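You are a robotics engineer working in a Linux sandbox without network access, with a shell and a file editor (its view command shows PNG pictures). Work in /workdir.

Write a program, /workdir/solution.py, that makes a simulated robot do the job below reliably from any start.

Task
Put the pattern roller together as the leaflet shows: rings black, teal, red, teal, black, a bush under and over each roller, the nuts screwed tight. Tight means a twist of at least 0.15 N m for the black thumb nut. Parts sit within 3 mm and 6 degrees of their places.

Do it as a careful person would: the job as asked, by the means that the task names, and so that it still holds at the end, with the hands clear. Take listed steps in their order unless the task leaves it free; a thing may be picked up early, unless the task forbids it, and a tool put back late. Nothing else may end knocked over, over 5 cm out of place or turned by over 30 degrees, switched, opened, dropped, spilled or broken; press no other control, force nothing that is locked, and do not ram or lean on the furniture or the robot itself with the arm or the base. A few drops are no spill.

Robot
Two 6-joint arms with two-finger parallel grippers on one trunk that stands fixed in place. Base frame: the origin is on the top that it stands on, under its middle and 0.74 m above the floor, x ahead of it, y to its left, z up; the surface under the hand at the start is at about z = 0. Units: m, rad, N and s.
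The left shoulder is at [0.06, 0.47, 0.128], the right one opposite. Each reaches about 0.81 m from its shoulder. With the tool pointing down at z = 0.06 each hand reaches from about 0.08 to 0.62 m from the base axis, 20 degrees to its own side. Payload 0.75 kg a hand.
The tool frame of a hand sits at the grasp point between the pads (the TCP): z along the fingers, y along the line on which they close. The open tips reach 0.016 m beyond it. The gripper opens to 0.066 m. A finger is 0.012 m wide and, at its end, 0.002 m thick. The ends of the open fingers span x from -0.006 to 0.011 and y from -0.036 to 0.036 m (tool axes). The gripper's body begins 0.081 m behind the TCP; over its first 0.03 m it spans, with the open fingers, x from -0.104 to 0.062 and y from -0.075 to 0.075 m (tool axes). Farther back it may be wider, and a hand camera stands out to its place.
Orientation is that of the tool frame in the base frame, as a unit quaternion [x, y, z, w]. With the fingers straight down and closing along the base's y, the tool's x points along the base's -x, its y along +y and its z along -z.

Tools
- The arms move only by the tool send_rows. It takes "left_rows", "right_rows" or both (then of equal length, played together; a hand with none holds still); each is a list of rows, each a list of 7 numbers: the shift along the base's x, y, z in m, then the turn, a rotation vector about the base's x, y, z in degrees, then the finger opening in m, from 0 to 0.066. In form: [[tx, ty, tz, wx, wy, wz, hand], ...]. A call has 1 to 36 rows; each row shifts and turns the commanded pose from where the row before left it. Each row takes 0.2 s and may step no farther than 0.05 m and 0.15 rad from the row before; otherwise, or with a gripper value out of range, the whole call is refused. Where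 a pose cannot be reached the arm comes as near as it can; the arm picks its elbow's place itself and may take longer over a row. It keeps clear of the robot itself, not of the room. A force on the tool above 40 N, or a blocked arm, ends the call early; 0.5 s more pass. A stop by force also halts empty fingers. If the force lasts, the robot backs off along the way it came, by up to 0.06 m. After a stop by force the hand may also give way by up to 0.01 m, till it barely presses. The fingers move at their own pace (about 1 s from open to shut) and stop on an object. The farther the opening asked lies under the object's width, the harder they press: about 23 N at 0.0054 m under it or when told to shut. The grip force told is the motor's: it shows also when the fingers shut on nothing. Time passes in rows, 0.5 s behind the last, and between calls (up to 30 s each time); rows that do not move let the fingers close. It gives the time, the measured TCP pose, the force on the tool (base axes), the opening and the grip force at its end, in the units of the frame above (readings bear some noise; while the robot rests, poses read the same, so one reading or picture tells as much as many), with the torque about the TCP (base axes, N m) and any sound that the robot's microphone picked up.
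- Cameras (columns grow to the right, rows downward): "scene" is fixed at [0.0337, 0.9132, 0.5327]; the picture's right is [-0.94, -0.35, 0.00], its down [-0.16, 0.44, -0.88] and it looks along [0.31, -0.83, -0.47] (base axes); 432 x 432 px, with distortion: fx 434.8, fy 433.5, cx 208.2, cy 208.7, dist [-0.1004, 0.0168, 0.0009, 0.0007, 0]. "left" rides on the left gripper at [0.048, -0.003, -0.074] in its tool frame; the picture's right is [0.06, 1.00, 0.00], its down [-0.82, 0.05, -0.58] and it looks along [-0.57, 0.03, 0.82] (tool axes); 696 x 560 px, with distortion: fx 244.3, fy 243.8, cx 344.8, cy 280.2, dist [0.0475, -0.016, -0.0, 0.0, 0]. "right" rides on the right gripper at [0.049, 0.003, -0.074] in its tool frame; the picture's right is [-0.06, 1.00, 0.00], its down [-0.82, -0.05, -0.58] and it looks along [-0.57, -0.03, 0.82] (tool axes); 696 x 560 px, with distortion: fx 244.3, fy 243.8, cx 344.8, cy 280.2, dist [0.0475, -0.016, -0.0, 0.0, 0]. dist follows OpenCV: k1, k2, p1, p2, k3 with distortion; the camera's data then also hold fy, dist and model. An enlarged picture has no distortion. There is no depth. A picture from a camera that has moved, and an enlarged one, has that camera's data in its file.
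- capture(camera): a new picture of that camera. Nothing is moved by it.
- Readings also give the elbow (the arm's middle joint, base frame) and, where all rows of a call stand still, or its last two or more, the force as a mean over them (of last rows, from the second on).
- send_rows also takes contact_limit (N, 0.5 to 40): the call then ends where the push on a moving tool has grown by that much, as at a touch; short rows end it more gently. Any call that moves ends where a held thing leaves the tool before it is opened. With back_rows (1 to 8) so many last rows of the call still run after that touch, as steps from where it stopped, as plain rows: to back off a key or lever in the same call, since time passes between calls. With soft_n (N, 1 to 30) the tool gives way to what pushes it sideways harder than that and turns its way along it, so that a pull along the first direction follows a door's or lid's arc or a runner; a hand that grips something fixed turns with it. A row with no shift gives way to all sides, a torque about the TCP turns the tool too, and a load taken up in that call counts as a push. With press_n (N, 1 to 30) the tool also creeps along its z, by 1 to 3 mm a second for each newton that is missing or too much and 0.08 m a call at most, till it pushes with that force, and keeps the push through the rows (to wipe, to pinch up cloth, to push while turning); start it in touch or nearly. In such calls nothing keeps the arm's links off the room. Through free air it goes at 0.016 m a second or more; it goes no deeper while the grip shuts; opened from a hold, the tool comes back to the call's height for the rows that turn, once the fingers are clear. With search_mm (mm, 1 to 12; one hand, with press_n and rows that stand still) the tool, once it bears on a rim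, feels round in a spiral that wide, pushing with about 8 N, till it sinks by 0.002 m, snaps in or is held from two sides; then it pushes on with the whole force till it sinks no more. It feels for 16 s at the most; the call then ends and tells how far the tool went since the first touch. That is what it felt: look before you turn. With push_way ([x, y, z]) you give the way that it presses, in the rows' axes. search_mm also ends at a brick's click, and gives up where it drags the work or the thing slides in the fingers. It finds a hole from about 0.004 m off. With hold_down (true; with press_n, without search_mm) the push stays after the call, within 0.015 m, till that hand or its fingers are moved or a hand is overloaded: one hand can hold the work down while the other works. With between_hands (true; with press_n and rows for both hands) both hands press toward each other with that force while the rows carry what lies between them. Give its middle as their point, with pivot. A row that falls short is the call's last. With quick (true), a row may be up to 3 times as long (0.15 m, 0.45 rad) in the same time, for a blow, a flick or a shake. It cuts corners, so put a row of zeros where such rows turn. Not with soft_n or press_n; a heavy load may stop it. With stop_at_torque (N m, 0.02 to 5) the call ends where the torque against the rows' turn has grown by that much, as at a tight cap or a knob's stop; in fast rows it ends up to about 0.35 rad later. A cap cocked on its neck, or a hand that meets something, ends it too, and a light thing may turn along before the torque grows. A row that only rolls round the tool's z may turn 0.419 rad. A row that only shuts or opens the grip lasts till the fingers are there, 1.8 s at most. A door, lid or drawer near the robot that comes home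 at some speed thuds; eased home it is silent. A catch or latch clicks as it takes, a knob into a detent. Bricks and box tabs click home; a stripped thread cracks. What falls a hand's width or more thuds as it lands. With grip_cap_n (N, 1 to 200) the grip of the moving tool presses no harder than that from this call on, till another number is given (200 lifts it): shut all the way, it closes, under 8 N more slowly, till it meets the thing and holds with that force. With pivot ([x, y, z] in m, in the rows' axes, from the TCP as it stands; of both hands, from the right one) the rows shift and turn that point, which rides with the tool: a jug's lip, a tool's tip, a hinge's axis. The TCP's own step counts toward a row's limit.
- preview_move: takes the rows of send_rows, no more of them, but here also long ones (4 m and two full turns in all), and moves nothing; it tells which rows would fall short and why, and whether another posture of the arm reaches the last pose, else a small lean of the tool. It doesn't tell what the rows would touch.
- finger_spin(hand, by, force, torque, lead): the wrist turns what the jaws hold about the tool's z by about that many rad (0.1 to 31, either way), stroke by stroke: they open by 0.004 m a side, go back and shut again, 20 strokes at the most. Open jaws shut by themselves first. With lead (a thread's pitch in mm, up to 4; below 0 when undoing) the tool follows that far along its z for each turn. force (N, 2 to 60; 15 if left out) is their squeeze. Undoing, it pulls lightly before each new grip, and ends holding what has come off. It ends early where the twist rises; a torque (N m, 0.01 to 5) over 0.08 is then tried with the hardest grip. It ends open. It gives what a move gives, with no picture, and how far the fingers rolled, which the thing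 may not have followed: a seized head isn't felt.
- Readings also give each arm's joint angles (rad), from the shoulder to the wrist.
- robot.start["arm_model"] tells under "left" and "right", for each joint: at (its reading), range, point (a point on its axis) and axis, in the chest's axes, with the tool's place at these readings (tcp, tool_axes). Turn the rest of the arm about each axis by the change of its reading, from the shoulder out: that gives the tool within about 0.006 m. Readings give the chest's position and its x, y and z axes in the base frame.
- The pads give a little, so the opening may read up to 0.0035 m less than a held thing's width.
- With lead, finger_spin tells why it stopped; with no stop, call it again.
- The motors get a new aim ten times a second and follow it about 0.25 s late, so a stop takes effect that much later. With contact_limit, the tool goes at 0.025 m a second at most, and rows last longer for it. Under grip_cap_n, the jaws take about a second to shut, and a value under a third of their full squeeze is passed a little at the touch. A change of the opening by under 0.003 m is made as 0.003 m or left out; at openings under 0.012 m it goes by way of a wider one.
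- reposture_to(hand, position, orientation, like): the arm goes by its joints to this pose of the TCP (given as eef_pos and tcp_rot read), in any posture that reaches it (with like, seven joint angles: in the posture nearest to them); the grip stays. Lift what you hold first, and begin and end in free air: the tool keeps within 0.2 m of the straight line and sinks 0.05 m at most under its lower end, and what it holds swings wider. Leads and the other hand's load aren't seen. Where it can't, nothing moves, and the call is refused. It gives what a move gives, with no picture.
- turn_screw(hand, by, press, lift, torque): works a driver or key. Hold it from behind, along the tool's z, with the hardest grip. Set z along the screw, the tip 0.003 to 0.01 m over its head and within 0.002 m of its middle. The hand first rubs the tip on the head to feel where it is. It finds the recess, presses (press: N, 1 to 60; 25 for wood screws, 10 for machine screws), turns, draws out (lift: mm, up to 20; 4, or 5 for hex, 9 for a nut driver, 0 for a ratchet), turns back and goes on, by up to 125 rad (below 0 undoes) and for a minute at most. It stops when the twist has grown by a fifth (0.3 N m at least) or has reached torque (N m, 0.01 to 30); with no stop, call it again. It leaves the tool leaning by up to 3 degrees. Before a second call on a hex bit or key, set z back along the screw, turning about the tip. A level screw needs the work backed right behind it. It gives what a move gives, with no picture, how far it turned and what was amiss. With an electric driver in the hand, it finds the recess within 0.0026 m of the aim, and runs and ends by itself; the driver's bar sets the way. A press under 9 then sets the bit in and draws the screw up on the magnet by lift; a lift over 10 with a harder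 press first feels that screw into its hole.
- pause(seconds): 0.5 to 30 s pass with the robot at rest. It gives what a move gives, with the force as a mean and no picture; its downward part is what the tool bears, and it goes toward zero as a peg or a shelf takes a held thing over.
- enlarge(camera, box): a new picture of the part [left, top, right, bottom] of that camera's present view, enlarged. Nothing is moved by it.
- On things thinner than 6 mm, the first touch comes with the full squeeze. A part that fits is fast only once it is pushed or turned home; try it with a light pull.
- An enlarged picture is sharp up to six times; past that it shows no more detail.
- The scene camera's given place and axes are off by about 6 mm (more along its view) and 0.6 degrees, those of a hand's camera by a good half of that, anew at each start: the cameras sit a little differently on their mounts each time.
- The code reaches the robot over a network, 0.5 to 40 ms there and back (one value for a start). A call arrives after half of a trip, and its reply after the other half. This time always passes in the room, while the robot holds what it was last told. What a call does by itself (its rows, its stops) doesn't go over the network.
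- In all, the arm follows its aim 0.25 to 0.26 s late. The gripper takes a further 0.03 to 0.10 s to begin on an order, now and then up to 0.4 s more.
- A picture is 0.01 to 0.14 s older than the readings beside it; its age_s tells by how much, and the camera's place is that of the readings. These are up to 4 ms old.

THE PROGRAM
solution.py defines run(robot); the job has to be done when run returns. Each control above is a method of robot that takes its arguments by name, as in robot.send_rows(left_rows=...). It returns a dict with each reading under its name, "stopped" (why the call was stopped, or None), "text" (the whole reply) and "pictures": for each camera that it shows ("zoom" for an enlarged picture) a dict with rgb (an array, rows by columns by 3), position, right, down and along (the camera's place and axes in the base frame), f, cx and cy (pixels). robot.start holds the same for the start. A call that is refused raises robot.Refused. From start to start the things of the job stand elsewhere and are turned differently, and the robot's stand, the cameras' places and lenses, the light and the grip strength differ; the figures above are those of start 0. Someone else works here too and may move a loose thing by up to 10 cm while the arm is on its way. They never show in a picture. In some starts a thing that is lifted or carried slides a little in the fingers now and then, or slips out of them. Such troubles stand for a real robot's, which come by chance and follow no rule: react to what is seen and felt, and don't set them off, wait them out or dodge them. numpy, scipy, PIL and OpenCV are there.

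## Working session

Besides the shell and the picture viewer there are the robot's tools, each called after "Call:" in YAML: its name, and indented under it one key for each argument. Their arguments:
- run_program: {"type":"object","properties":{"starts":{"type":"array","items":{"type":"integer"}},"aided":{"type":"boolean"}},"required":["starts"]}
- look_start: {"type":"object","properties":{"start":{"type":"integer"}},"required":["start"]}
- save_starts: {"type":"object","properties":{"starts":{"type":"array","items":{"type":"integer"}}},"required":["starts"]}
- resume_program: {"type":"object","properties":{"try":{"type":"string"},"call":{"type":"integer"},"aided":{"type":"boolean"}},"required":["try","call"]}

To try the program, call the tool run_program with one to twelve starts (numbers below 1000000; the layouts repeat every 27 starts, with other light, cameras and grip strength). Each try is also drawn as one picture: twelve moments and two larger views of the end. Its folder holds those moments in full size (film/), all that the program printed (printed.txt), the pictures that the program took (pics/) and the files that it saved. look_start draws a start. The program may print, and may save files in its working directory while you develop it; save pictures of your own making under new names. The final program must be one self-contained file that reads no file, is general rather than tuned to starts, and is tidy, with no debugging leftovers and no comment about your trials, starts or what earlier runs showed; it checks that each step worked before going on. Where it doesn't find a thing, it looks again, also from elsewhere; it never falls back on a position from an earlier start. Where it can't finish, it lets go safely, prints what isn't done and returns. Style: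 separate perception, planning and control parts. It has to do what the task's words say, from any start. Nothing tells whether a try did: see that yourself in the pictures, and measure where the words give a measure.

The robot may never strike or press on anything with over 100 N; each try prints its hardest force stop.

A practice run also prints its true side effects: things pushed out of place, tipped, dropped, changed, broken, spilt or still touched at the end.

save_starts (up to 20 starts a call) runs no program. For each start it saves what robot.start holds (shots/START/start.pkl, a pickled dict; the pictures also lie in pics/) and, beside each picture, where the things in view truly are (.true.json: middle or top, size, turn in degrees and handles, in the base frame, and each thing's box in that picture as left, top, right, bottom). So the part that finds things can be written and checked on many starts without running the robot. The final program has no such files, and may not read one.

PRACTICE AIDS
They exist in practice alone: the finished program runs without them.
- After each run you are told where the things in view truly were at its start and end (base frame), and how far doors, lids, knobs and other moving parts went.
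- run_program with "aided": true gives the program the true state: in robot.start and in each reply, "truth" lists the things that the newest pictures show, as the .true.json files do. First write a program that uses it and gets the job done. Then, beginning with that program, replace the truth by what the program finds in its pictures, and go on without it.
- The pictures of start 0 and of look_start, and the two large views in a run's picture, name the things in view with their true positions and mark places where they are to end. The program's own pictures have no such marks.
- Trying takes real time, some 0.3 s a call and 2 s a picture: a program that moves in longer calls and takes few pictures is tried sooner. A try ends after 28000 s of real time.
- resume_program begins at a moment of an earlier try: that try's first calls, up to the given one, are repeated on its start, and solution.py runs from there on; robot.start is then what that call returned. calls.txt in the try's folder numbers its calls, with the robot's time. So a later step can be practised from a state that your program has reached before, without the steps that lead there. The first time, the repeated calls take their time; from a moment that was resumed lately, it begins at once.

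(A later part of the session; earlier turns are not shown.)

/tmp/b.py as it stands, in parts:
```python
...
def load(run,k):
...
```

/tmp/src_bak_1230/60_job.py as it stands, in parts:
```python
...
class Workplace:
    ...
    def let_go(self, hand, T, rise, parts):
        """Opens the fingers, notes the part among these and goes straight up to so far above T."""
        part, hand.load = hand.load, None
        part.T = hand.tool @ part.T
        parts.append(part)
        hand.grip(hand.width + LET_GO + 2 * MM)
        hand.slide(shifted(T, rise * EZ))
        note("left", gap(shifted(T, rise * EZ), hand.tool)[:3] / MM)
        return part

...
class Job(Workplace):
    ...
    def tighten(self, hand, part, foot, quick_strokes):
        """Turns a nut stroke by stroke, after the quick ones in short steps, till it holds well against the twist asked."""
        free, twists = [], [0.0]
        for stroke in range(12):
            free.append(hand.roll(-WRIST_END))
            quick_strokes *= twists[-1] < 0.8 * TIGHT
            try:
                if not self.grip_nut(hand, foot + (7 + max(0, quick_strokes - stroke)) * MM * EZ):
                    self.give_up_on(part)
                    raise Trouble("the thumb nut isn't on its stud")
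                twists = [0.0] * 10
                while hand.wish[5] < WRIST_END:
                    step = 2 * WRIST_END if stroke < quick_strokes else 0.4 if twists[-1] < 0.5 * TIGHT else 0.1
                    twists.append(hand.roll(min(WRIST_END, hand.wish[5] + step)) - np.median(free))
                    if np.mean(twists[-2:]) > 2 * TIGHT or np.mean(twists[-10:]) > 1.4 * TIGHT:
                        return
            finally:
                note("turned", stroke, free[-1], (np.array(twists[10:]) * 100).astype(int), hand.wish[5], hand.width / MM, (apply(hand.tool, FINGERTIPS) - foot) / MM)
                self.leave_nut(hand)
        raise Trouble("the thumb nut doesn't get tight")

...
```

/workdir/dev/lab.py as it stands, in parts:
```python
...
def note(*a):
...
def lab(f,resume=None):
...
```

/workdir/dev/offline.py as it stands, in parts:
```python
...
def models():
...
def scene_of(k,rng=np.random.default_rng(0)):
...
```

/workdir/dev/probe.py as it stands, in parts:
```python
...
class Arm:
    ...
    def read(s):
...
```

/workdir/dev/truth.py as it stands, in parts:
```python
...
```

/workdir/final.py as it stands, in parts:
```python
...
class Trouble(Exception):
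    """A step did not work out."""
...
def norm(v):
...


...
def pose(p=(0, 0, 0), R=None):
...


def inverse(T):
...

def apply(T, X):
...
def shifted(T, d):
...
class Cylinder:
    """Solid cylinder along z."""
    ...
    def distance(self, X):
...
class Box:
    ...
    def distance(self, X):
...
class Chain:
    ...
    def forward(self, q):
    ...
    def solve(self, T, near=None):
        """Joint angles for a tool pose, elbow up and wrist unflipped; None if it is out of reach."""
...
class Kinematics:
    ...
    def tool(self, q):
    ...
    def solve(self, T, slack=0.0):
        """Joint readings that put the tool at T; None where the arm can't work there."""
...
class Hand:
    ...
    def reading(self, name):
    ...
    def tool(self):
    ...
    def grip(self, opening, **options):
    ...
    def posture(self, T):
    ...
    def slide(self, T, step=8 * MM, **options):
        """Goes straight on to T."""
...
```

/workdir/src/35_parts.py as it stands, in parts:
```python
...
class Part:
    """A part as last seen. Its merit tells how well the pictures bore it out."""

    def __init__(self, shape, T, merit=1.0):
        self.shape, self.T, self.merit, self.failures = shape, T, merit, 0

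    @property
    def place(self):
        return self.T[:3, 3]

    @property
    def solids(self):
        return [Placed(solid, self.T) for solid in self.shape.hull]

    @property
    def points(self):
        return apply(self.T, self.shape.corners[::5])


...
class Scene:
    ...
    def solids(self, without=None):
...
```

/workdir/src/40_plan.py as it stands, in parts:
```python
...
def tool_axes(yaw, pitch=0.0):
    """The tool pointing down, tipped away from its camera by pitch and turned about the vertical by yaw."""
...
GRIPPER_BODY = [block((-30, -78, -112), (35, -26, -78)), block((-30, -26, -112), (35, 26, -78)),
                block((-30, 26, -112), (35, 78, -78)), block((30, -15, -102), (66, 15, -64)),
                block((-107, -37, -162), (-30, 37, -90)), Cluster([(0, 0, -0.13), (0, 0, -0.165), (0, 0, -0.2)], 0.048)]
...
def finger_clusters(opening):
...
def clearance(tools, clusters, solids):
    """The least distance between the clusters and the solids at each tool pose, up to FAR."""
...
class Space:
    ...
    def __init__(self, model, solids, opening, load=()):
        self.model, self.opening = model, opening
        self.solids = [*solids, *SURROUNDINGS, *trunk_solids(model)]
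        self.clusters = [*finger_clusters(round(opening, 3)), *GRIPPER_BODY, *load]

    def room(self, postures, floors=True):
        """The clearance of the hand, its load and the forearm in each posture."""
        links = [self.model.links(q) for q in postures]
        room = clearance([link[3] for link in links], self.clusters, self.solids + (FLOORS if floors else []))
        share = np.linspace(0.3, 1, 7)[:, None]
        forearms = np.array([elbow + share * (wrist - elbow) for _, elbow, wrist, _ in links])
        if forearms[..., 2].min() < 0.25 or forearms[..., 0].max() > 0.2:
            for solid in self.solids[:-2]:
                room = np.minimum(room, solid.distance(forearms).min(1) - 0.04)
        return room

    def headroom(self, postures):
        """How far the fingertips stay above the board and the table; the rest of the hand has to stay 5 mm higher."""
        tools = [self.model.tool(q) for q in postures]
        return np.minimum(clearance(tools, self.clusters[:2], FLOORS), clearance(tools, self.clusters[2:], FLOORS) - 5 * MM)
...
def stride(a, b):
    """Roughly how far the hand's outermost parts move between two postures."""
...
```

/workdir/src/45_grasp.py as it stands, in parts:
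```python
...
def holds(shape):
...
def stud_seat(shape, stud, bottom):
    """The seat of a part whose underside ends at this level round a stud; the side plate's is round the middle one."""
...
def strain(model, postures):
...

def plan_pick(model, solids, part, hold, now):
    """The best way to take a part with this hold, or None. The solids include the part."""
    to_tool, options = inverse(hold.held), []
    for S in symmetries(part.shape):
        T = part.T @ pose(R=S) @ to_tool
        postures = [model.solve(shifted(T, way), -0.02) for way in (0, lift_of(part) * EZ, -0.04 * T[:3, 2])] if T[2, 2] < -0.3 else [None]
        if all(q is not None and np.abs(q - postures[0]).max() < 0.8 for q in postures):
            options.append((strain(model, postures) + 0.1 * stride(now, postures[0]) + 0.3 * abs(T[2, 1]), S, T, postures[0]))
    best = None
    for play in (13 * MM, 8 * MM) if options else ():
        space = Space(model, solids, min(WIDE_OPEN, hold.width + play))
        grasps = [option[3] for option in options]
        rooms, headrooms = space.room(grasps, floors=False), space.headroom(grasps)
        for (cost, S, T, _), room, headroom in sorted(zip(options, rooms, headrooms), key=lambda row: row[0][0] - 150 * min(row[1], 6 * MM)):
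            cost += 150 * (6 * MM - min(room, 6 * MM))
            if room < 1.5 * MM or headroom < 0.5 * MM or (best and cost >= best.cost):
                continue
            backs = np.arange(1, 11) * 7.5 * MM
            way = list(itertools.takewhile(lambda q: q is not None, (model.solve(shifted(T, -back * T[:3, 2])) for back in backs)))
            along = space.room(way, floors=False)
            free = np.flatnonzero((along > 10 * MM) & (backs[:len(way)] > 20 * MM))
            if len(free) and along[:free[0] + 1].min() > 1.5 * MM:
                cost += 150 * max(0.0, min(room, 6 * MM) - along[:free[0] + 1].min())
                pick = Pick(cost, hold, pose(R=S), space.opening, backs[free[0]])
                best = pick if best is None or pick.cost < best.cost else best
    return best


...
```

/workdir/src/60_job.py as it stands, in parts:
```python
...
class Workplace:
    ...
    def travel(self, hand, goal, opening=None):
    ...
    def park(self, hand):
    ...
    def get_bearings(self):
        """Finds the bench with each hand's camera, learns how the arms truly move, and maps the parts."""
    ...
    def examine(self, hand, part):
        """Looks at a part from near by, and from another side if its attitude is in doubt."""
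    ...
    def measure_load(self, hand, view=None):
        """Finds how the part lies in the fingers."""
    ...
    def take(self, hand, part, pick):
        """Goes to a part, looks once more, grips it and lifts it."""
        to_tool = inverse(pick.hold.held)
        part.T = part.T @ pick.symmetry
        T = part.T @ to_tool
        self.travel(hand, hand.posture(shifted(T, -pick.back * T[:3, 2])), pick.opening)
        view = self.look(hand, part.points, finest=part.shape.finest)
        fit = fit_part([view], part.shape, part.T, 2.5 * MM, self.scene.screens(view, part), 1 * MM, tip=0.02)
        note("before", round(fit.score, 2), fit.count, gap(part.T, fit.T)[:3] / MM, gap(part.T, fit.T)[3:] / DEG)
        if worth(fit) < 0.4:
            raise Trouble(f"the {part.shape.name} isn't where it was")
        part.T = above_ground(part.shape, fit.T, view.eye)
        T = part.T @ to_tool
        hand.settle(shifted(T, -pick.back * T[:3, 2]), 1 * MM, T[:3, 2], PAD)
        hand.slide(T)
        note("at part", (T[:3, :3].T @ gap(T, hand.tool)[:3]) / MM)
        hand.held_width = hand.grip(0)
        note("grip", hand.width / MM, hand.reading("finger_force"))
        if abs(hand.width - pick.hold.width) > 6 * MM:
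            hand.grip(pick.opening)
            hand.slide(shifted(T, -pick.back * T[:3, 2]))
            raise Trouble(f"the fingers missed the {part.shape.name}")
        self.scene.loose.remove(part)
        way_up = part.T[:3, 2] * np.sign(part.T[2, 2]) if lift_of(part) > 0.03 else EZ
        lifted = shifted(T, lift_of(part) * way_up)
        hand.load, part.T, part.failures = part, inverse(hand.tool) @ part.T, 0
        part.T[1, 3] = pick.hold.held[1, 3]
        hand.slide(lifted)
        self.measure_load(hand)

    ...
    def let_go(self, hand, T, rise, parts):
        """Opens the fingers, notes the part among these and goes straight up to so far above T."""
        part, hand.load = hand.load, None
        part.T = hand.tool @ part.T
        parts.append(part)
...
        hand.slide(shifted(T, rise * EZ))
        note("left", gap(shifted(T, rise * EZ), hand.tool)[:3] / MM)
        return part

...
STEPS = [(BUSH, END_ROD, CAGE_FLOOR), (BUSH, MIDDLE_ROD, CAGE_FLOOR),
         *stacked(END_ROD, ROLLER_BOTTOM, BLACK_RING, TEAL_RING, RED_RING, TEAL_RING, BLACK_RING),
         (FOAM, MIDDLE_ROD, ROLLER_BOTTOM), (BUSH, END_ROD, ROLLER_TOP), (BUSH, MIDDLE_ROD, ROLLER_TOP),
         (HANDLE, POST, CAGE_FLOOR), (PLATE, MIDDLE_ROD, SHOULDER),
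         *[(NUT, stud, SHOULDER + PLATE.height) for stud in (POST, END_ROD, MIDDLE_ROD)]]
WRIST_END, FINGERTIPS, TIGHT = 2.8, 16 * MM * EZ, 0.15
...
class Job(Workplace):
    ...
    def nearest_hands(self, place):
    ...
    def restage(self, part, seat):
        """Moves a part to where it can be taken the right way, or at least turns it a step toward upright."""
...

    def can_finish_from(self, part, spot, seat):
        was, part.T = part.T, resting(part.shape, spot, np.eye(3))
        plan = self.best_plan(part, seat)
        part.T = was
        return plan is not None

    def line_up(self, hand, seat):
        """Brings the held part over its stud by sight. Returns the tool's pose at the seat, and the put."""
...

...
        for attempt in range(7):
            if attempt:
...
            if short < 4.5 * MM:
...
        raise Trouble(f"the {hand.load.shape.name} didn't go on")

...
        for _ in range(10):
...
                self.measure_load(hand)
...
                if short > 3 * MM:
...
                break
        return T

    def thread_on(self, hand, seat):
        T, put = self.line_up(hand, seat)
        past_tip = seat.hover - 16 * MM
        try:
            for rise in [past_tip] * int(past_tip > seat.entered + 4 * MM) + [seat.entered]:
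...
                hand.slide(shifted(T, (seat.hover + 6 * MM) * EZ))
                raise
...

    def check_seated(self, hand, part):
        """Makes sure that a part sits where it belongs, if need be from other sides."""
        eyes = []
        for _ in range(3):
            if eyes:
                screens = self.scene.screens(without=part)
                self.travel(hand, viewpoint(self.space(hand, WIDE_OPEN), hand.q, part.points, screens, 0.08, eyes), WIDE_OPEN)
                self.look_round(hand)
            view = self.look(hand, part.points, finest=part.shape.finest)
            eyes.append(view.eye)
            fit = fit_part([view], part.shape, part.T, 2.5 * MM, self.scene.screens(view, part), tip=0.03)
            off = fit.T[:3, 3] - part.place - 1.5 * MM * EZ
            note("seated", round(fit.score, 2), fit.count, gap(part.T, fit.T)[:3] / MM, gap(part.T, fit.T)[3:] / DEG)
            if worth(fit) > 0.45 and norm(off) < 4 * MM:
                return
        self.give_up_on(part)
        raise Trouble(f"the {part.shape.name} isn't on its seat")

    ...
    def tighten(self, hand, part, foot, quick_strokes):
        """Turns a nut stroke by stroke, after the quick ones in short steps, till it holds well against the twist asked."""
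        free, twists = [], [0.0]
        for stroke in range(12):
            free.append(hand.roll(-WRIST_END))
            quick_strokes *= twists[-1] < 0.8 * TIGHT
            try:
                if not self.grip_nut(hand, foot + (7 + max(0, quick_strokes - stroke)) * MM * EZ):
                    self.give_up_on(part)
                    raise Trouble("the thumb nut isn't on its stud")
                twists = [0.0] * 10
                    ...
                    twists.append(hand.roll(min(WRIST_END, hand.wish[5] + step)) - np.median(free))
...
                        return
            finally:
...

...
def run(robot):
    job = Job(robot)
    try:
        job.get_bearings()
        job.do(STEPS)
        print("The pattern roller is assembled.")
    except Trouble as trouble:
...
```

```bash
cd /workdir; cp -r src /tmp/src_bak_1230; python - <<'E'
p='src/60_job.py'; s=open(p).read()
a=s.index('    def feel_down(self'); b=s.index('    def check_seated(self')
s=s[:a]+'''    def feel_down(self, hand, T, rise):
        """Lowers the tool to so far above T; where the part catches, rubs it in. Returns T, moved to where it went in."""
        for attempt in range(7):
            if attempt:
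                hand.rub(shifted(T, (rise + short - 4.5 * MM) * EZ), (2.2 + 0.3 * attempt) * MM, np.array([0, 90]) * DEG + 0.6 * attempt)
            hand.slide(shifted(T, rise * EZ), 4 * MM)
            off = hand.tool[:3, 3] - T[:3, 3]
            short = off[2] - rise
            note("down", (off - rise * EZ) / MM, hand.reading("wrist_force"))
            if short < 4.5 * MM:
                return shifted(T, off * (0.7, 0.7, 0)) if attempt else T
        raise Trouble(f"the {hand.load.shape.name} didn't go on")

    def slide_home(self, hand, T, release):
        """Lowers a threaded part in stages to so far above T. Where it binds, lines up anew by how it lies in the fingers."""
        for _ in range(10):
            rise = max(release, hand.tool[2, 3] - T[2, 3] - 25 * MM)
            hand.slide(shifted(T, rise * EZ), 10 * MM)
            short = hand.tool[2, 3] - T[2, 3] - rise
            note("seat", gap(shifted(T, rise * EZ), hand.tool)[:3] / MM, hand.reading("wrist_force"), rise / MM)
            if short > 9 * MM:
                hand.slide(shifted(T, (rise + short + 3 * MM) * EZ))
                goal = T @ hand.load.T
                self.measure_load(hand)
                T = goal @ inverse(hand.load.T)
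            elif rise == release:
                if short > 3 * MM:
                    hand.slide(shifted(T, (rise - short) * EZ))
                break
        return T

    def thread_on(self, hand, seat):
        T, put = self.line_up(hand, seat)
        past_tip = seat.hover - 16 * MM
        try:
            for rise in [past_tip] * int(past_tip > seat.entered + 4 * MM) + [seat.entered]:
                T = self.feel_down(hand, T, rise)
        except Trouble:
            if hand.has_load:
                hand.slide(shifted(T, (seat.hover + 6 * MM) * EZ))
                raise
        if hand.has_load and put.release < seat.entered:
            with contextlib.suppress(Trouble):
                T = self.slide_home(hand, T, put.release)
        self.let_go(hand, T, seat.hover, self.scene.mounted).T = put.pose

'''+s[b:]
s=s.replace('''        hand.grip(hand.width + LET_GO + 2 * MM)
''','''        hand.grip(hand.held_width + LET_GO + 2 * MM)
''')
s=s.replace('''                    if np.mean(twists[-2:]) > 2 * TIGHT or np.mean(twists[-10:]) > 1.4 * TIGHT:
''','''                    highest = sorted(twists[-10:])
                    if np.mean(highest[-3:]) > 1.65 * TIGHT or np.mean(highest[-7:]) > 1.4 * TIGHT:
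''')
open(p,'w').write(s)
E
grep -n "black ring" runs/029_start139/out.txt | cut -c1-330 | head -40; cat dev/offline.py; cat dev/body.py
```

```text
6:   black ring (114,156,19 t2 m0.74) (-118,371,22 t1 m0.73)
65: 408 p104 == black ring end rod
67: 414 p106 examine black ring [(0.6, 4), (0.6, 4), (0.05, 84), (0.04, 84), (0.03, 89)] [-117.3  370.5   22. ]
68: 420 p108 examine black ring [(0.66, 0), (0.66, 0), (0.05, 87), (0.03, 82), (0.03, 87)] [-117.7  371.1   21.8]
71:black ring, end rod: the left arm was held up: out of reach
72: 430 p111 examine black ring [(0.65, 0), (0.5, 1), (0.07, 90), (0.04, 81), (0.03, 89)] [113.3 156.4  21.9]
73: 435 p113 examine black ring [(0.69, 0), (0.59, 0), (0.12, 71), (0.04, 88), (0.04, 90)] [114.3 156.8  21.9]
162: 643 p145 == black ring end rod
164: 647 p147 examine black ring [(0.59, 5), (0.58, 5), (0.04, 86), (0.02, 80), (0.01, 86)] [-117.4  370.2   22.2]
165: 653 p149 examine black ring [(0.65, 0), (0.65, 0), (0.03, 84), (0.03, 83), (0.03, 80)] [-117.6  371.1   22. ]
168:black ring, end rod: the left arm was held up: out of reach
169: 660 p152 examine black ring [(0.7, 0), (0.7, 0), (0.19, 19), (0.13, 83), (0.13, 88)] [-117.6  371.1   22.1]
172:black ring, end rod: the left arm was held up: out of reach
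173: 668 p155 examine black ring [(0.72, 0), (0.71, 0), (0.18, 19), (0.14, 83), (0.13, 89)] [-117.2  371.4   22.3]
176:black ring, end rod: the left arm was held up: out of reach
177: 677 p158 examine black ring [(0.71, 0), (0.71, 0), (0.17, 18), (0.14, 83), (0.13, 88)] [-117.4  371.2   22.3]
180:black ring, end rod: the left arm was held up: out of reach
181: 685 p161 examine black ring [(0.71, 0), (0.7, 0), (0.18, 19), (0.14, 83), (0.14, 88)] [-117.6  371.2   22.5]
184:black ring, end rod: the left arm was held up: out of reach
185: 696 p164 examine black ring [(0.71, 0), (0.71, 0), (0.17, 18), (0.13, 88), (0.13, 83)] [-117.5  371.2   22.3]
188:black ring, end rod: the left arm was held up: out of reach
189: 705 p167 examine black ring [(0.71, 0), (0.71, 0), (0.17, 18), (0.14, 89), (0.13, 83)] [-117.7  371.2   21.9]
192:black ring, end rod: the left arm was held up: out of reach
193: 712 p170 examine black ring [(0.71, 0), (0.71, 0), (0.16, 19), (0.13, 84), (0.13, 89)] [-117.4  371.2   22.2]
196:black ring, end rod: the left arm was held up: out of reach
197: 719 p173 examine black ring [(0.71, 0), (0.7, 0), (0.17, 19), (0.13, 89), (0.13, 84)] [-117.5  371.1   22. ]
200:black ring, end rod: the left arm was held up: out of reach
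201: 725 p176 examine black ring [(0.7, 0), (0.69, 0), (0.17, 18), (0.14, 89), (0.14, 83)] [-117.7  371.1   21.9]
204:black ring, end rod: the left arm was held up: out of reach
205: 734 p179 examine black ring [(0.72, 0), (0.72, 0), (0.18, 19), (0.13, 83), (0.13, 88)] [-117.4  371.    22. ]
208:black ring, end rod: the left arm was held up: out of reach
209: 740 p182 examine black ring [(0.7, 0), (0.7, 0), (0.17, 19), (0.13, 83), (0.13, 89)] [-117.5  371.1   22.1]
212:black ring, end rod: the left arm was held up: out of reach
227:lab.Trouble: the black ring isn't on the end rod
import sys; sys.path.insert(0,'/workdir/dev')
from lab import *
from truth import layout
NM={'white bush':BUSH,'red leaf ring':RED_RING,'black thumb nut':NUT,'foam feed roller':FOAM,'black stripe ring':BLACK_RING,'teal dot ring':TEAL_RING,'roller handle':HANDLE,'blue side plate':PLATE}
def models():
    s=pickle.load(open('/workdir/shots/0/start.pkl','rb')); out={}
    for side in('left','right'):
        C=Chain(s['arm_model'][side],np.array(s['chest position'])); T=pose(s[side+'_eef_pos'],Rotation.from_quat(s[side+'_tcp_rot']).as_matrix())
        m=Kinematics(C,inverse(T)@View(s['pictures'][side]).told); m.restart(pose([-.33,-.04,0])); out[side]=m
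    return out
def scene_of(k,rng=np.random.default_rng(0)):
    S=Scene(); off=np.array([.344,.026,0]) if k==8 else np.array([.33,.04,0])
    for t in layout(k):
        if t['name'] not in NM: continue
        sh=NM[t['name']]; c=np.array(t['centre'])-off; tl=t['tilt']
        if sh is HANDLE:
            R=about_z((t['yaw']+90)*DEG)@(about_y(77*DEG) if tl>60 else turn(tl*DEG*EX)); T=pose(c+R@[0,.061,0],R)
        elif tl<3 or tl>177: T=pose(c)
        else:
            b=np.abs(c[:2]-BOARD.centre[:2])-BOARD.half[:2]; o=np.sign(c[:2]-BOARD.centre[:2])*(b==b.max())
            T=pose(c,leaning(math.atan2(o[1],o[0]) if tl<70 else rng.uniform(0,6.28),tl))
        S.loose.append(Part(sh,T))
    return S
STEPS=[(BUSH,END_ROD,41),(BUSH,MIDDLE_ROD,41),(BLACK_RING,END_ROD,50),(TEAL_RING,END_ROD,63),(RED_RING,END_ROD,80),(TEAL_RING,END_ROD,116),(BLACK_RING,END_ROD,133),(FOAM,MIDDLE_ROD,50),(BUSH,END_ROD,146),(BUSH,MIDDLE_ROD,146),(HANDLE,POST,41),(PLATE,0,156)]
if __name__=='__main__':
  M=models(); park={s:M[s].solve(pose([-.08,.42*(1 if s=='left' else -1.1),.27],tool_axes(0))) for s in M}
  for k in map(int,sys.argv[1:]):
    S=scene_of(k); out=''; t0=time.time()
    for sh,stud,b in STEPS:
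        seat=stud_seat(sh,stud,b*MM); best=None
        for part in S.trusted(sh):
            for s,m in M.items():
                o='left' if s=='right' else 'right'; oth=arm_solids(M[o],park[o])
                p=plan_transfer(m,S,oth,part,seat,park[s])
                if p and (best is None or p.cost<best[0].cost): best=(p,part,s,plan_put(m,S.solids(part)+oth,p.hold,seat))
        if best is None: out+=' '+sh.name.upper()+'!!'; part=S.trusted(sh)[0] if S.trusted(sh) else None
        else:
            p,part,s,put=best; a=inverse(p.hold.held)[:3,2]; out+=' %s%s%.0f/%.1f/%.0f'%(sh.name[0],s[0].upper(),math.copysign(angle(a,-EZ),-p.hold.held[0,2])/DEG,p.cost,put.release*1e3)
        if part: S.loose.remove(part); part.T=seat.poses[0][0]; S.mounted.append(part)
    print(k,out,'%.0fs'%(time.time()-t0),flush=True)
import sys; sys.path.insert(0,'/workdir/dev')
from offline import *
import re
D=pickle.load(open('/workdir/runs/030_start2/body.pkl','rb')); m=models()['left']; m.restart(pose())
rows=[]
for A,B,w,foot,t in D:
    g=re.match(r"left hand would fall short: row 9 \(row 9: the arm would meet the robot's body; short by ([\d\.]+) m",t)
    if not g: continue
    s=float(g.group(1)); T=shifted(B,unit(A[:3,3]-B[:3,3])*s)
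    if s>.198: continue
    q=m.solve(T,3)
    if q is None: continue
    rows.append((T,w,foot,q))
if __name__=='__main__':
  import lab; lab.FAR=.2
  for foot in (1,0):
    X=[]
    for T,w,f,q in rows:
        if f!=foot: continue
        cl=[*finger_clusters(round(w,3)),*GRIPPER_BODY]; c=m.chain.shoulder*(1,1,0)*foot
        best=None; P=np.vstack([np.c_[apply(T,k.centres),np.full(len(k.centres),k.radius),np.full(len(k.centres),i)] for i,k in enumerate(cl)])
        r=np.hypot(*(P[:,:2]-c[:2]).T)-P[:,3]
        X.append([r[(P[:,2]>lo)&(P[:,2]<=hi)].min(initial=1) for lo,hi in zip(np.arange(0,.26,.02),np.arange(.02,.28,.02))]+[clearance([T],cl,trunk_solids(m))[0],q[2],math.degrees(math.atan2(T[1,3]-c[1],T[0,3]-c[0]))])
    X=np.array(X); print('foot' if foot else 'trunk',len(X))
    print('min r by level',X[:,:13].min(0)*1e3); print('5%',np.percentile(X[:,:13],5,axis=0)*1e3); print('my clearance',np.percentile(X[:,13],[0,5,25,50,75,90,95,100])*1e3)
    for x in X[np.argsort(-X[:,13])[:10]]: print((x[:14]*1e3).astype(int),x[14:])
```

```bash
cd /workdir; cat src/10_arm.py; sed -n 112,182p src/00_head.py
```

```text
# ======================================================================================
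# Arm model
# ======================================================================================

MOVING_JOINTS = [0, 1, 3, 4, 5, 6]


def about_z(a):
    c, s = math.cos(a), math.sin(a)
    return np.array([[c, -s, 0], [s, c, 0], [0, 0, 1]])


def about_y(a):
    c, s = math.cos(a), math.sin(a)
    return np.array([[c, 0, s], [0, 1, 0], [-s, 0, c]])


def wrap(a):
    return (a + math.pi) % (2 * math.pi) - math.pi


class Chain:
    """Ideal kinematics of one arm. Joint angles count right-handed about z, y, y, z, y, z."""

    def __init__(self, model, chest):
        points = np.array(model["point"])[MOVING_JOINTS] + chest
        hand = math.copysign(1, model["axis"][0][2])
        self.signs = np.array([hand, 1, 1, hand, 1, hand])
        self.limits = np.sort(np.array(model["range"])[MOVING_JOINTS] * self.signs[:, None], axis=1)
        at = np.array(model["at"])[MOVING_JOINTS] * self.signs
        self.shoulder = points[1]
        upper = about_z(at[0]).T @ (points[2] - points[1])
        self.upper, self.lean = norm(upper), math.atan2(upper[0], upper[2]) - at[1]
        self.fore = norm(points[4] - points[2])
        self.tool = norm(np.array(model["tcp"]) + chest - points[4])

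    def links(self, q):
        """The elbow, the wrist and the tool's pose."""
        base = about_z(q[0])
        elbow = self.shoulder + base @ about_y(q[1] + self.lean)[:, 2] * self.upper
        fore = base @ about_y(q[1] + q[2])
        wrist = elbow + fore[:, 2] * self.fore
        R = fore @ about_z(q[3]) @ about_y(q[4]) @ about_z(q[5])
        return elbow, wrist, pose(wrist + R[:, 2] * self.tool, R)

    def forward(self, q):
        return self.links(q)[2]

    def solve(self, T, near=None):
        """Joint angles for a tool pose, elbow up and wrist unflipped; None if it is out of reach."""
        w = T[:3, 3] - T[:3, 2] * self.tool - self.shoulder
        d = norm(w)
        if not abs(self.upper - self.fore) + 0.05 < d < self.upper + self.fore:
            return None
        waist, aim = math.atan2(w[1], w[0]), math.atan2(math.hypot(w[0], w[1]), w[2])
        upper = aim - math.acos((self.upper ** 2 + d * d - self.fore ** 2) / (2 * self.upper * d))
        fore = aim + math.acos((self.fore ** 2 + d * d - self.upper ** 2) / (2 * self.fore * d))
        W = (about_z(waist) @ about_y(fore)).T @ T[:3, :3]
        q = np.array([waist, upper - self.lean, fore - upper + self.lean, math.atan2(W[1, 2], W[0, 2]),
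                      math.acos(max(-1.0, min(1.0, W[2, 2]))), math.atan2(W[2, 1], -W[2, 0])])
        return q if near is None else near + wrap(q - near)

    def margin(self, q):
        """How far the joints are from their nearest end."""
        return float(min((q - self.limits[:, 0]).min(), (self.limits[:, 1] - q).min()))

    def axes(self, q):
        """A point on each joint's axis, and the axes."""
        elbow, wrist, T = self.links(q)
        base = about_z(q[0])
        fore = base @ about_y(q[1] + q[2])
        points = np.array([self.shoulder, self.shoulder, elbow, wrist, wrist, wrist])
        return points, np.array([EZ, base[:, 1], base[:, 1], fore[:, 2], fore @ about_z(q[3])[:, 1], T[:3, 2]])


class Kinematics:
    """Where the tool truly is for given joint readings. It learns from measured camera poses."""

    DOUBT = np.r_[0.01, 0.03, 0.04, 0.05, 0.05, 0.09, 30 * MM, 30 * MM, 6 * MM, 0.012, 0.012, 0.1,
                  [1.5 * MM] * 3, [0.007] * 3]
    UNMODELLED = np.linalg.inv(spread(0.9 * MM, 0.003))
    LEAST_BEND, LEAST_PITCH, LEAST_MARGIN = 0.16, 0.3, 0.04

    def __init__(self, chain, mount):
        self.chain, self.mount = chain, mount
        self.restart(pose())

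    def restart(self, stand):
        """Forgets what was learnt. stand is the robot's base in the world."""
        self.stand, self.samples = stand, []
        self.covariance = np.diag(self.DOUBT ** 2)
        self.set_errors(np.zeros(18))

    def set_errors(self, errors):
        self.errors, self.offset = errors, errors[:6]
        self.base = nudged(self.stand, errors[6:12], apply(self.stand, self.chain.shoulder))
        self.tip = nudged(pose(), errors[12:])
        self.from_base, self.from_tip = inverse(self.base), inverse(self.tip)

    def tool(self, q):
        return self.base @ self.chain.forward(q + self.offset) @ self.tip

    def camera(self, q):
        return self.tool(q) @ self.mount

    def links(self, q):
        """The shoulder, the elbow, the wrist and the tool's pose."""
        elbow, wrist, T = self.chain.links(q + self.offset)
        return (*apply(self.base, [self.chain.shoulder, elbow, wrist]), self.base @ T @ self.tip)

    def solve(self, T, slack=0.0):
        """Joint readings that put the tool at T; None where the arm can't work there."""
        q = self.chain.solve(self.from_base @ T @ self.from_tip)
        if q is None:
            return None
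        q = wrap(q - self.offset)
        return q if self.ease(q) > -slack else None

    def ease(self, q):
        """How far a posture is from the joints' ends, a stretched elbow and a straight wrist."""
        bend = q[2] + min(self.offset[2], 0) - self.chain.lean
        return min(self.chain.margin(q) - self.LEAST_MARGIN, bend - self.LEAST_BEND, q[4] - self.LEAST_PITCH)

    def slopes(self, q):
        """How the camera's pose changes with each error."""
        points, axes = self.chain.axes(q + self.offset)
        points, axes, T = apply(self.base, points), axes @ self.base[:3, :3].T, self.tool(q)
        eye, R = apply(T, self.mount[:3, 3]), T[:3, :3]
        J = np.zeros((6, 18))
        J[:3, :6], J[3:, :6] = np.cross(axes, eye - points).T, axes.T
        J[:, 6:12] = np.eye(6)
        J[:3, 9:12] = -skew(eye - points[0])
        J[:3, 12:15], J[:3, 15:], J[3:, 15:] = R, -skew(eye - T[:3, 3]) @ R, R
        return J

    def doubt(self, q):
        """Covariance of the camera's pose."""
        J = self.slopes(q)
        return J @ self.covariance @ J.T + self.UNMODELLED

    def learn(self, q, camera, information):
        weight = np.linalg.inv(np.linalg.inv(information + spread(0.05, 0.3)) + self.UNMODELLED)
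        self.samples.append((q, camera, weight))
        for _ in range(3 if len(self.samples) < 8 else 1):
            H = np.diag(self.DOUBT ** -2.0)
            pull = -H @ self.errors
            for at, seen, W in self.samples:
                J, miss = self.slopes(at), gap(self.camera(at), seen)
                if len(self.samples) > 5:
                    W = W / (1 + miss @ W @ miss / 25)
                H, pull = H + J.T @ W @ J, pull + J.T @ W @ miss
            self.covariance = np.linalg.inv(H)
            self.set_errors(self.errors + self.covariance @ pull)
class Cylinder:
    """Solid cylinder along z."""

    def __init__(self, radius, z0, z1, x=0.0, y=0.0):
        self.radius, self.half = radius, (z1 - z0) / 2
        self.centre, self.reach = np.array([x, y, (z0 + z1) / 2]), math.hypot(radius, self.half)

    def distance(self, X):
        d = X - self.centre
        a, b = np.hypot(d[..., 0], d[..., 1]) - self.radius, np.abs(d[..., 2]) - self.half
        return np.hypot(np.maximum(a, 0), np.maximum(b, 0)) + np.minimum(np.maximum(a, b), 0)

    def blocks(self, eye, X, grow):
        """Which of the sight lines from the eye to the points X pass through it."""
        o, d = eye - self.centre, X - eye
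        a = d[:, 0] ** 2 + d[:, 1] ** 2 + 1e-15
        b = (d[:, 0] * o[0] + d[:, 1] * o[1]) / a
        disc = b * b - (o[0] ** 2 + o[1] ** 2 - (self.radius + grow) ** 2) / a
        root = np.sqrt(np.maximum(disc, 0))
        dz = np.where(np.abs(d[:, 2]) < 1e-12, 1e-12, d[:, 2])
        t0, t1 = (-self.half - grow - o[2]) / dz, (self.half + grow - o[2]) / dz
        enter, leave = np.maximum(-b - root, np.minimum(t0, t1)), np.minimum(-b + root, np.maximum(t0, t1))
        return (disc > 0) & (np.maximum(enter, 0) < np.minimum(leave, 1))

    def surface(self, step):
        a = np.linspace(0, 2 * math.pi, max(6, int(2 * math.pi * self.radius / step)), endpoint=False)
        rim = np.c_[np.cos(a), np.sin(a), 0 * a] * self.radius
        levels = np.linspace(-self.half, self.half, 2 + int(2 * self.half / step))
        return np.vstack([rim + z * EZ for z in levels] + [EZ * self.half, -EZ * self.half]) + self.centre


class Box:
    def __init__(self, low, high):
        self.centre, self.half = np.add(high, low) / 2, np.subtract(high, low) / 2
        self.reach = norm(self.half)

    def distance(self, X):
        d = np.abs(X - self.centre) - self.half
        return np.linalg.norm(np.maximum(d, 0), axis=-1) + np.minimum(d.max(-1), 0)

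    def blocks(self, eye, X, grow):
        o, d = eye - self.centre, X - eye
        d = np.where(np.abs(d) < 1e-12, 1e-12, d)
        t0, t1 = (-self.half - grow - o) / d, (self.half + grow - o) / d
        return np.maximum(np.minimum(t0, t1).max(1), 0) < np.minimum(np.maximum(t0, t1).min(1), 1)

    def surface(self, step):
        axes = [np.linspace(-h, h, 2 + int(2 * h / step)) for h in self.half]
        X = np.stack(np.meshgrid(*axes), -1).reshape(-1, 3)
        return X[(np.abs(X) > self.half - 1e-9).any(1)] + self.centre


class Placed:
    """A solid with a pose of its own."""

    def __init__(self, solid, T):
        self.solid, self.T, self.back = solid, T, inverse(T)
        self.centre, self.reach = apply(T, solid.centre), solid.reach

    def distance(self, X):
        return self.solid.distance(apply(self.back, X))

    def blocks(self, eye, X, grow):
        return self.solid.blocks(apply(self.back, eye), apply(self.back, X), grow)

    def surface(self, step):
        return apply(self.T, self.solid.surface(step))


def rod_between(a, b, radius):
    return Placed(Cylinder(radius, -radius, norm(b - a) + radius), pose(a, swing(EZ, b - a)))
```

```bash
cd /workdir; python - <<'E'
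p='src/40_plan.py'; s=open(p).read()
s=s.replace('''        self.clusters = [*finger_clusters(round(opening, 3)), *GRIPPER_BODY, *load]
''','''        self.clusters = [*finger_clusters(round(opening, 3)), *GRIPPER_BODY, *load]
        self.barred = Cylinder(0.126, 0, 0.092, *model.chain.shoulder[:2])
''')
s=s.replace('''                room = np.minimum(room, solid.distance(forearms).min(1) - 0.04)
        return room
''','''                room = np.minimum(room, solid.distance(forearms).min(1) - 0.04)
        for k, (q, link) in enumerate(zip(postures, links)):
            if norm(link[3][:3, 3] - link[0]) < 0.3 and clearance(self.model.chain.forward(q), self.clusters, [self.barred])[0] < 0:
                room[k] = min(room[k], 0.0)
        return room
''')
s=s.replace('''        """The clearance of the hand, its load and the forearm in each posture."""''','''        """The clearance of the hand, its load and the forearm in each posture; none where the robot bars it, round its foot."""''')
open(p,'w').write(s)
p='src/45_grasp.py'; s=open(p).read()
s=s.replace('''            options.append((strain(model, postures) + 0.1 * stride(now, postures[0]) + 0.3 * abs(T[2, 1]), S, T, postures[0]))
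''','''            repeat = sum(max(0.0, 0.5 - 0.7 * norm(gap(T, tried)[3:])) for tried in part.tried)
            options.append((strain(model, postures) + 0.1 * stride(now, postures[0]) + 0.3 * abs(T[2, 1]) + repeat, S, T, postures[0]))
''')
open(p,'w').write(s)
p='src/35_parts.py'; s=open(p).read()
s=s.replace('''    """A part as last seen. Its merit tells how well the pictures bore it out."""''','''    """A part as last seen. Its merit tells how well the pictures bore it out; tried lists the tool poses of failed grips."""''')
s=s.replace("self.shape, self.T, self.merit, self.failures = shape, T, merit, 0","self.shape, self.T, self.merit, self.failures, self.tried = shape, T, merit, 0, []")
open(p,'w').write(s)
p='src/60_job.py'; s=open(p).read()
s=s.replace('''        T = part.T @ to_tool
        self.travel(hand, hand.posture(shifted(T, -pick.back * T[:3, 2])), pick.opening)
''','''        T = part.T @ to_tool
        part.tried.append(T)
        self.travel(hand, hand.posture(shifted(T, -pick.back * T[:3, 2])), pick.opening)
''')
s=s.replace("hand.load, part.T, part.failures = part, inverse(hand.tool) @ part.T, 0","hand.load, part.T, part.failures, part.tried = part, inverse(hand.tool) @ part.T, 0, []")
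open(p,'w').write(s)
E
cat > /tmp/g.py <<'E'
import sys; sys.path.insert(0,'/workdir/dev')
from offline import *
import lab
M=models(); park={s:M[s].solve(pose([-.08,.42*(1 if s=='left' else -1.1),.27],tool_axes(0))) for s in M}
done=[Part(sh,stud_seat(sh,st,b).poses[0][0]) for sh,st,b in lab.STEPS]
for k in range(27):
    S=scene_of(k); out=''
    for p in S.loose:
        d=JIG.distance(apply(p.T,p.shape.corners)).min(); f=min(norm((p.place-apply(m.base,m.chain.shoulder))[:2]) for m in M.values())
        if (d<.055 and p.shape is not PLATE) or f<.22:
            S.mounted=done[:8] if d<.055 else []
            ok=''.join(s[0] for s,m in M.items() if any(plan_pick(m,S.solids(),p,h,park[s]) for h in holds(p.shape)))
            out+=' | %s (%.0f,%.0f) jig %.0f foot %.0f %s'%(p.shape.name,*p.place[:2]*1e3,d*1e3,f*1e3,ok or 'NONE')
    print(k,out,flush=True)
E
python /tmp/g.py
```

```text
0  | white bush (63,-44) jig 16 foot 573 lr
1  | foam roller (12,-131) jig 17 foot 472 lr | black ring (-125,396) jig 292 foot 149 l | red ring (-49,132) jig 17 foot 371 lr | black ring (41,153) jig 36 foot 416 l
2  | teal ring (-154,288) jig 202 foot 183 l | black ring (50,137) jig 22 foot 434 l
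3  | white bush (84,48) jig 37 foot 521 l | foam roller (63,-106) jig 7 foot 524 lr | black ring (-121,378) jig 273 foot 158 l | black ring (14,130) jig 13 foot 413 l
4  | white bush (11,141) jig 40 foot 403 l | black ring (-118,371) jig 266 foot 163 l
5  | red ring (-139,316) jig 221 foot 174 l | black ring (8,150) jig 33 foot 395 l
6  | white bush (58,14) jig 11 foot 530 l | black ring (-65,395) jig 279 foot 208 l
7  | white bush (72,59) jig 25 foot 505 l | white bush (-134,363) jig 279 foot 152 l | teal ring (-106,19) jig 43 foot 443 lr | black ring (49,122) jig 8 foot 443 l
8  | white bush (79,-40) jig 32 foot 585 NONE | black ring (-129,340) jig 240 foot 167 l | red ring (-97,20) jig 34 foot 445 lr | black ring (62,132) jig 22 foot 446 l
9  | white bush (84,88) jig 37 foot 492 l | red ring (-132,316) jig 218 foot 179 l | thumb nut (-90,-125) jig 53 foot 425 lr
10  | white bush (18,-116) jig 15 foot 488 r | black ring (-58,398) jig 282 foot 214 l | teal ring (-75,143) jig 39 foot 347 lr | teal ring (-154,274) jig 190 foot 194 l | black ring (66,161) jig 50 foot 430 l | handle (-172,-46) jig 15 foot 474 lr
11  | black ring (-92,364) jig 253 foot 190 l | red ring (-67,55) jig 4 foot 426 lr | thumb nut (-98,-112) jig 54 foot 434 lr
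12  | white bush (5,-126) jig 25 foot 472 lr | black ring (-85,379) jig 266 foot 192 l | red ring (-37,139) jig 22 foot 373 lr | thumb nut (-50,-103) jig 7 foot 463 lr
13  | foam roller (13,-146) jig 32 foot 461 lr | red ring (-158,253) jig 173 foot 209 l | black ring (70,132) jig 27 foot 452 l
14  | white bush (-118,398) jig 308 foot 155 l | foam roller (83,-121) jig 32 foot 525 lr | black ring (-101,338) jig 229 foot 192 l | black ring (52,163) jig 48 foot 418 l
15  | white bush (63,56) jig 16 foot 501 l | white bush (-52,408) jig 308 foot 219 l | red ring (-64,46) jig 1 foot 436 lr | black ring (42,130) jig 13 foot 433 l
16  | white bush (-128,372) jig 286 foot 153 l | teal ring (-109,78) jig 46 foot 387 lr | handle (-162,-142) jig 19 foot 383 lr
17  | white bush (91,122) jig 53 foot 475 l | foam roller (51,-122) jig 11 foot 504 lr | black ring (-142,336) jig 241 foot 159 l | teal ring (-84,79) jig 21 foot 397 lr | handle (-152,-182) jig 17 foot 349 lr
18  | white bush (46,129) jig 29 foot 436 l | white bush (-134,326) jig 245 foot 171 l | teal ring (-53,128) jig 15 foot 372 lr | handle (-173,-40) jig 6 foot 480 lr
19  | foam roller (33,-154) jig 40 foot 467 lr | black ring (-125,386) jig 282 foot 152 l | red ring (-164,274) jig 194 foot 189 l | black ring (17,155) jig 38 foot 397 l
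20  | white bush (67,-67) jig 20 foot 557 lr | foam roller (52,-158) jig 46 foot 477 lr | teal ring (-85,49) jig 22 foot 424 lr | thumb nut (-57,-71) jig 9 foot 488 lr
21  | white bush (66,7) jig 19 foot 540 lr | teal ring (-97,29) jig 34 foot 437 lr | teal ring (-149,313) jig 222 foot 168 l | black ring (72,157) jig 49 foot 438 l
22  | black ring (-125,367) jig 264 foot 158 l | teal ring (-80,94) jig 17 foot 386 lr | black ring (9,128) jig 11 foot 411 l
23  | white bush (69,11) jig 22 foot 539 lr | teal ring (-78,34) jig 15 foot 440 lr | black ring (51,156) jig 41 foot 422 l
24  | white bush (-79,412) jig 313 foot 192 NONE | foam roller (13,-139) jig 25 foot 467 lr | black ring (-81,336) jig 223 foot 211 l | teal ring (-78,132) jig 32 foot 354 lr
25  | white bush (-110,371) jig 280 foot 171 l | teal ring (-116,66) jig 53 foot 395 lr | black ring (27,172) jig 55 foot 393 l | thumb nut (-181,-316) jig 254 foot 213 r
26  | white bush (72,112) jig 31 foot 467 l | black ring (-149,346) jig 252 foot 147 l
```

```bash
cd /workdir; python - <<'E'
p='src/60_job.py'; s=open(p).read()
s=s.replace('''    def can_finish_from(self''','''    def clear_round_cage(self):
        """Moves away the parts that the rollers would shut in."""
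        seats = [(shape, stud_seat(shape, stud, bottom)) for shape, stud, bottom in STEPS]
        rollers = [solid for shape, seat in seats if shape in (*RINGS, FOAM) for solid in Part(shape, seat.poses[0][0]).solids]
        for part in [part for part in self.scene.loose if JIG.distance(part.place) < 0.08 and part.shape not in (PLATE, HANDLE)]:
            if not any(plan_pick(hand.model, self.scene.solids() + rollers, part, hold, hand.q, 4 * MM)
                       for hold in holds(part.shape) for hand in self.hands):
                with contextlib.suppress(Trouble):
                    self.examine(self.nearest_hands(part.place)[0], part)
                    self.restage(part, dict(seats)[part.shape])

    def can_finish_from(self''')
s=s.replace('''        job.get_bearings()
''','''        job.get_bearings()
        job.clear_round_cage()
''')
open(p,'w').write(s)
p='src/45_grasp.py'; s=open(p).read()
s=s.replace("def plan_pick(model, solids, part, hold, now):","def plan_pick(model, solids, part, hold, now, least_room=1.5 * MM):")
s=s.replace("if room < 1.5 * MM or headroom","if room < least_room or headroom").replace("along[:free[0] + 1].min() > 1.5 * MM:","along[:free[0] + 1].min() > least_room:")
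open(p,'w').write(s)
E
cat > /tmp/g.py <<'E'
import sys; sys.path.insert(0,'/workdir/dev')
from offline import *
import lab
M=models(); park={s:M[s].solve(pose([-.08,.42*(1 if s=='left' else -1.1),.27],tool_axes(0))) for s in M}
rollers=[x for sh,st,b in lab.STEPS if sh in (*RINGS,FOAM) for x in Part(sh,stud_seat(sh,st,b).poses[0][0]).solids]
for k in range(27):
    S=scene_of(k); out=''; t=time.time()
    for p in S.loose:
        if JIG.distance(p.place)<.08 and p.shape not in (PLATE,HANDLE):
            ok=[any(plan_pick(m,S.solids()+rollers,p,h,park[s],r) for h in holds(p.shape) for s,m in M.items()) for r in (4*MM,3*MM,2.2*MM,1.5*MM)]
            if not all(ok): out+=' | %s (%.0f,%.0f) %s'%(p.shape.name,*p.place[:2]*1e3,ok)
    print(k,out,'%.1f'%(time.time()-t),flush=True)
E
python /tmp/g.py; grep -n "== thumb nut middle" -A60 runs/029_start138/out.txt | cut -c1-220
```

```text
0  0.4
1  0.6
2  0.3
3  1.0
4  0.3
5  0.3
6  0.4
7  0.9
8  | white bush (79,-40) [False, False, False, False] 2.0
9  0.7
10  1.4
11  0.6
12  0.9
13  0.3
14  0.3
15  0.9
16  0.6
17  0.7
18  0.6
19  0.4
20  1.7
21  1.0
22  0.6
23  1.2
24  0.4
25  0.0
26  0.3
288: 981 p140 == thumb nut middle rod
289- 981 p140 step 14 call 636 cpu 54
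290- 993 p143 examine thumb nut [(0.4, 136), (0.39, 139), (0.38, 91), (0.36, 134), (0.34, 135)] [-205.8 -185.3    9.2]
291- 998 p145 examine thumb nut [(0.45, 132), (0.44, 136), (0.41, 136), (0.38, 137), (0.36, 129)] [-206.2 -186.2   10.8]
292-thumb nut, middle rod: the thumb nut isn't where it was
293-1013 p149 examine thumb nut [(0.43, 99), (0.39, 145), (0.38, 137), (0.37, 143), (0.37, 91)] [-205.6 -186.    11.2]
294-1018 p151 examine thumb nut [(0.49, 94), (0.43, 136), (0.41, 151), (0.38, 134), (0.38, 147)] [-206.1 -186.9   11. ]
295-1022 p153 examine thumb nut [(0.44, 93), (0.36, 130), (0.36, 154), (0.34, 134), (0.3, 147)] [-205.9 -186.5   11.1]
296-thumb nut, middle rod: the thumb nut isn't where it was
297-1033 p156 examine thumb nut [(0.42, 141), (0.41, 93), (0.4, 130), (0.39, 137), (0.37, 91)] [-205.6 -185.9    9.8]
298-1038 p158 examine thumb nut [(0.46, 146), (0.44, 135), (0.38, 90), (0.38, 138), (0.36, 130)] [-205.5 -187.    10.2]
299-thumb nut, middle rod: the thumb nut isn't where it was
300-1053 p162 examine thumb nut [(0.41, 97), (0.39, 144), (0.39, 91), (0.38, 138), (0.37, 94)] [-205.  -186.8   11.4]
301-1058 p164 examine thumb nut [(0.48, 94), (0.43, 136), (0.42, 140), (0.41, 149), (0.39, 101)] [-206.1 -187.4   11.3]
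302-1062 p166 examine thumb nut [(0.43, 93), (0.38, 139), (0.36, 151), (0.34, 95), (0.34, 137)] [-206.2 -187.1   11.5]
303-thumb nut, middle rod: the thumb nut isn't where it was
304-1074 p169 examine thumb nut [(0.42, 97), (0.41, 139), (0.39, 138), (0.38, 130), (0.37, 91)] [-204.4 -187.    12.2]
305-1079 p171 examine thumb nut [(0.48, 89), (0.43, 136), (0.41, 139), (0.39, 133), (0.35, 137)] [-205.9 -186.7   11.8]
306-thumb nut, middle rod: the thumb nut isn't where it was
307-1094 p175 examine thumb nut [(0.42, 98), (0.4, 138), (0.39, 146), (0.37, 91), (0.37, 134)] [-205.3 -186.7   11.4]
308-1099 p177 examine thumb nut [(0.47, 94), (0.44, 136), (0.41, 152), (0.38, 135), (0.37, 149)] [-205.9 -187.3   11.3]
309-1103 p179 examine thumb nut [(0.43, 92), (0.39, 159), (0.36, 135), (0.35, 148), (0.35, 133)] [-206.1 -186.9   11.8]
310-thumb nut, middle rod: the thumb nut isn't where it was
311-1114 p182 examine thumb nut [(0.42, 140), (0.41, 136), (0.41, 130), (0.37, 91), (0.34, 133)] [-205.7 -185.8    9.8]
312-1119 p184 examine thumb nut [(0.45, 136), (0.44, 145), (0.41, 135), (0.39, 135), (0.35, 89)] [-205.2 -185.3   11.1]
313-thumb nut, middle rod: the thumb nut isn't where it was
314-1134 p188 examine thumb nut [(0.45, 97), (0.41, 142), (0.4, 137), (0.39, 94), (0.37, 91)] [-204.4 -187.2   11.6]
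315-1139 p190 examine thumb nut [(0.47, 93), (0.44, 136), (0.41, 147), (0.39, 102), (0.34, 89)] [-205.9 -187.2   11.5]
316-1143 p192 examine thumb nut [(0.43, 91), (0.37, 148), (0.35, 97), (0.34, 136), (0.33, 88)] [-206.2 -186.9   11.5]
317-thumb nut, middle rod: the thumb nut isn't where it was
318-1154 p195 examine thumb nut [(0.42, 97), (0.41, 143), (0.38, 138), (0.38, 91), (0.37, 130)] [-204.9 -186.9   12.3]
319-1160 p197 examine thumb nut [(0.47, 92), (0.43, 136), (0.42, 150), (0.38, 133), (0.35, 91)] [-205.9 -187.    11.7]
320-thumb nut, middle rod: the thumb nut isn't where it was
321-1175 p201 examine thumb nut [(0.41, 146), (0.39, 138), (0.39, 91), (0.38, 97), (0.35, 145)] [-205.5 -185.7    9.4]
322-1180 p203 examine thumb nut [(0.44, 89), (0.43, 154), (0.43, 135), (0.36, 148), (0.36, 90)] [-205.9 -187.1   11.8]
323-thumb nut, middle rod: the thumb nut isn't where it was
324-1185 p206 examine thumb nut [(0.48, 146), (0.45, 75), (0.44, 84), (0.43, 79), (0.42, 134)] [-199.8 -185.8    8.5]
325-1188 p208 examine thumb nut [(0.45, 74), (0.43, 81), (0.41, 133), (0.4, 146), (0.39, 76)] [-201.1 -185.3   13.3]
326-1194 p210 examine thumb nut [(0.51, 79), (0.37, 78), (0.35, 134), (0.33, 83), (0.3, 75)] [-200.7 -186.6   10.7]
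327-1194 p210 restage right (0, 0.0) True [-120.  -40.   24.] 0.34 [-0.6  0.  -0.8]
328-1203 p211 before 0.51 81 [-0.1  0.5 -0. ] [-0.1 -0.   4.7]
329-1207 p211 at part [-1.3 -0.   0. ]
330-1208 p211 grip 22.40 33.30
331-1210 p212 held 0.84 43 [-0.8 -0.1  2.6] [ 0.2 12.5 -0.3]
332-1216 p214 held 0.80 57 [-0.4 -0.1  0.8] [0.3 0.3 0.2]
333-1222 p214 left [-0.2  2.  -0.6]
334-1235 p216 examine thumb nut [(0.79, 2), (0.76, 1), (0.53, 78), (0.53, 156), (0.49, 156)] [-123.2  -37.8   28.1]
335-1239 p218 examine thumb nut [(0.8, 6), (0.78, 5), (0.5, 74), (0.5, 135), (0.48, 153)] [-122.6  -38.2   25.2]
336-1239 p218 plan left 0.030 [ 0.  0. -1.] 0.037 0.022
337-1242 p219 before 0.78 75 [-0.7 -0.8  1. ] [ 0.1  0.1 -1.5]
338-1247 p219 at part [0.5 0.6 0.5]
339-1248 p219 grip 22.70 33.10
340-1249 p220 held 0.87 40 [-1.5  0.2  2.1] [ 0.2  0.2 -0.2]
341-1253 p222 held 0.30 62 [ 0.4  0.1 -0.4] [-0.4 -0.3 -0.1]
342-1253 p222 cage 0.63 31 [-0.4  1.6  0.8] [0.1 0.  0. ]
343-1259 p222 settled 0.21 [0.1 0.  0.1]
344-1260 p222 on stud [ 0.5 -0.2  7.4] -2.58
345-1266 p222 started [-0.1 -0.3  9.7] 0.090
346-1275 p222 at nut 0.27 0.082 [ 0.2 -0.5  0.1]
347-1280 p222 turned 0 0.077 [8] 2.80 22.40 [1.6 0.6 9.3]
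348-1288 p222 at nut 0.99 0.69 [ 0.8 -0.2  0.7]
```

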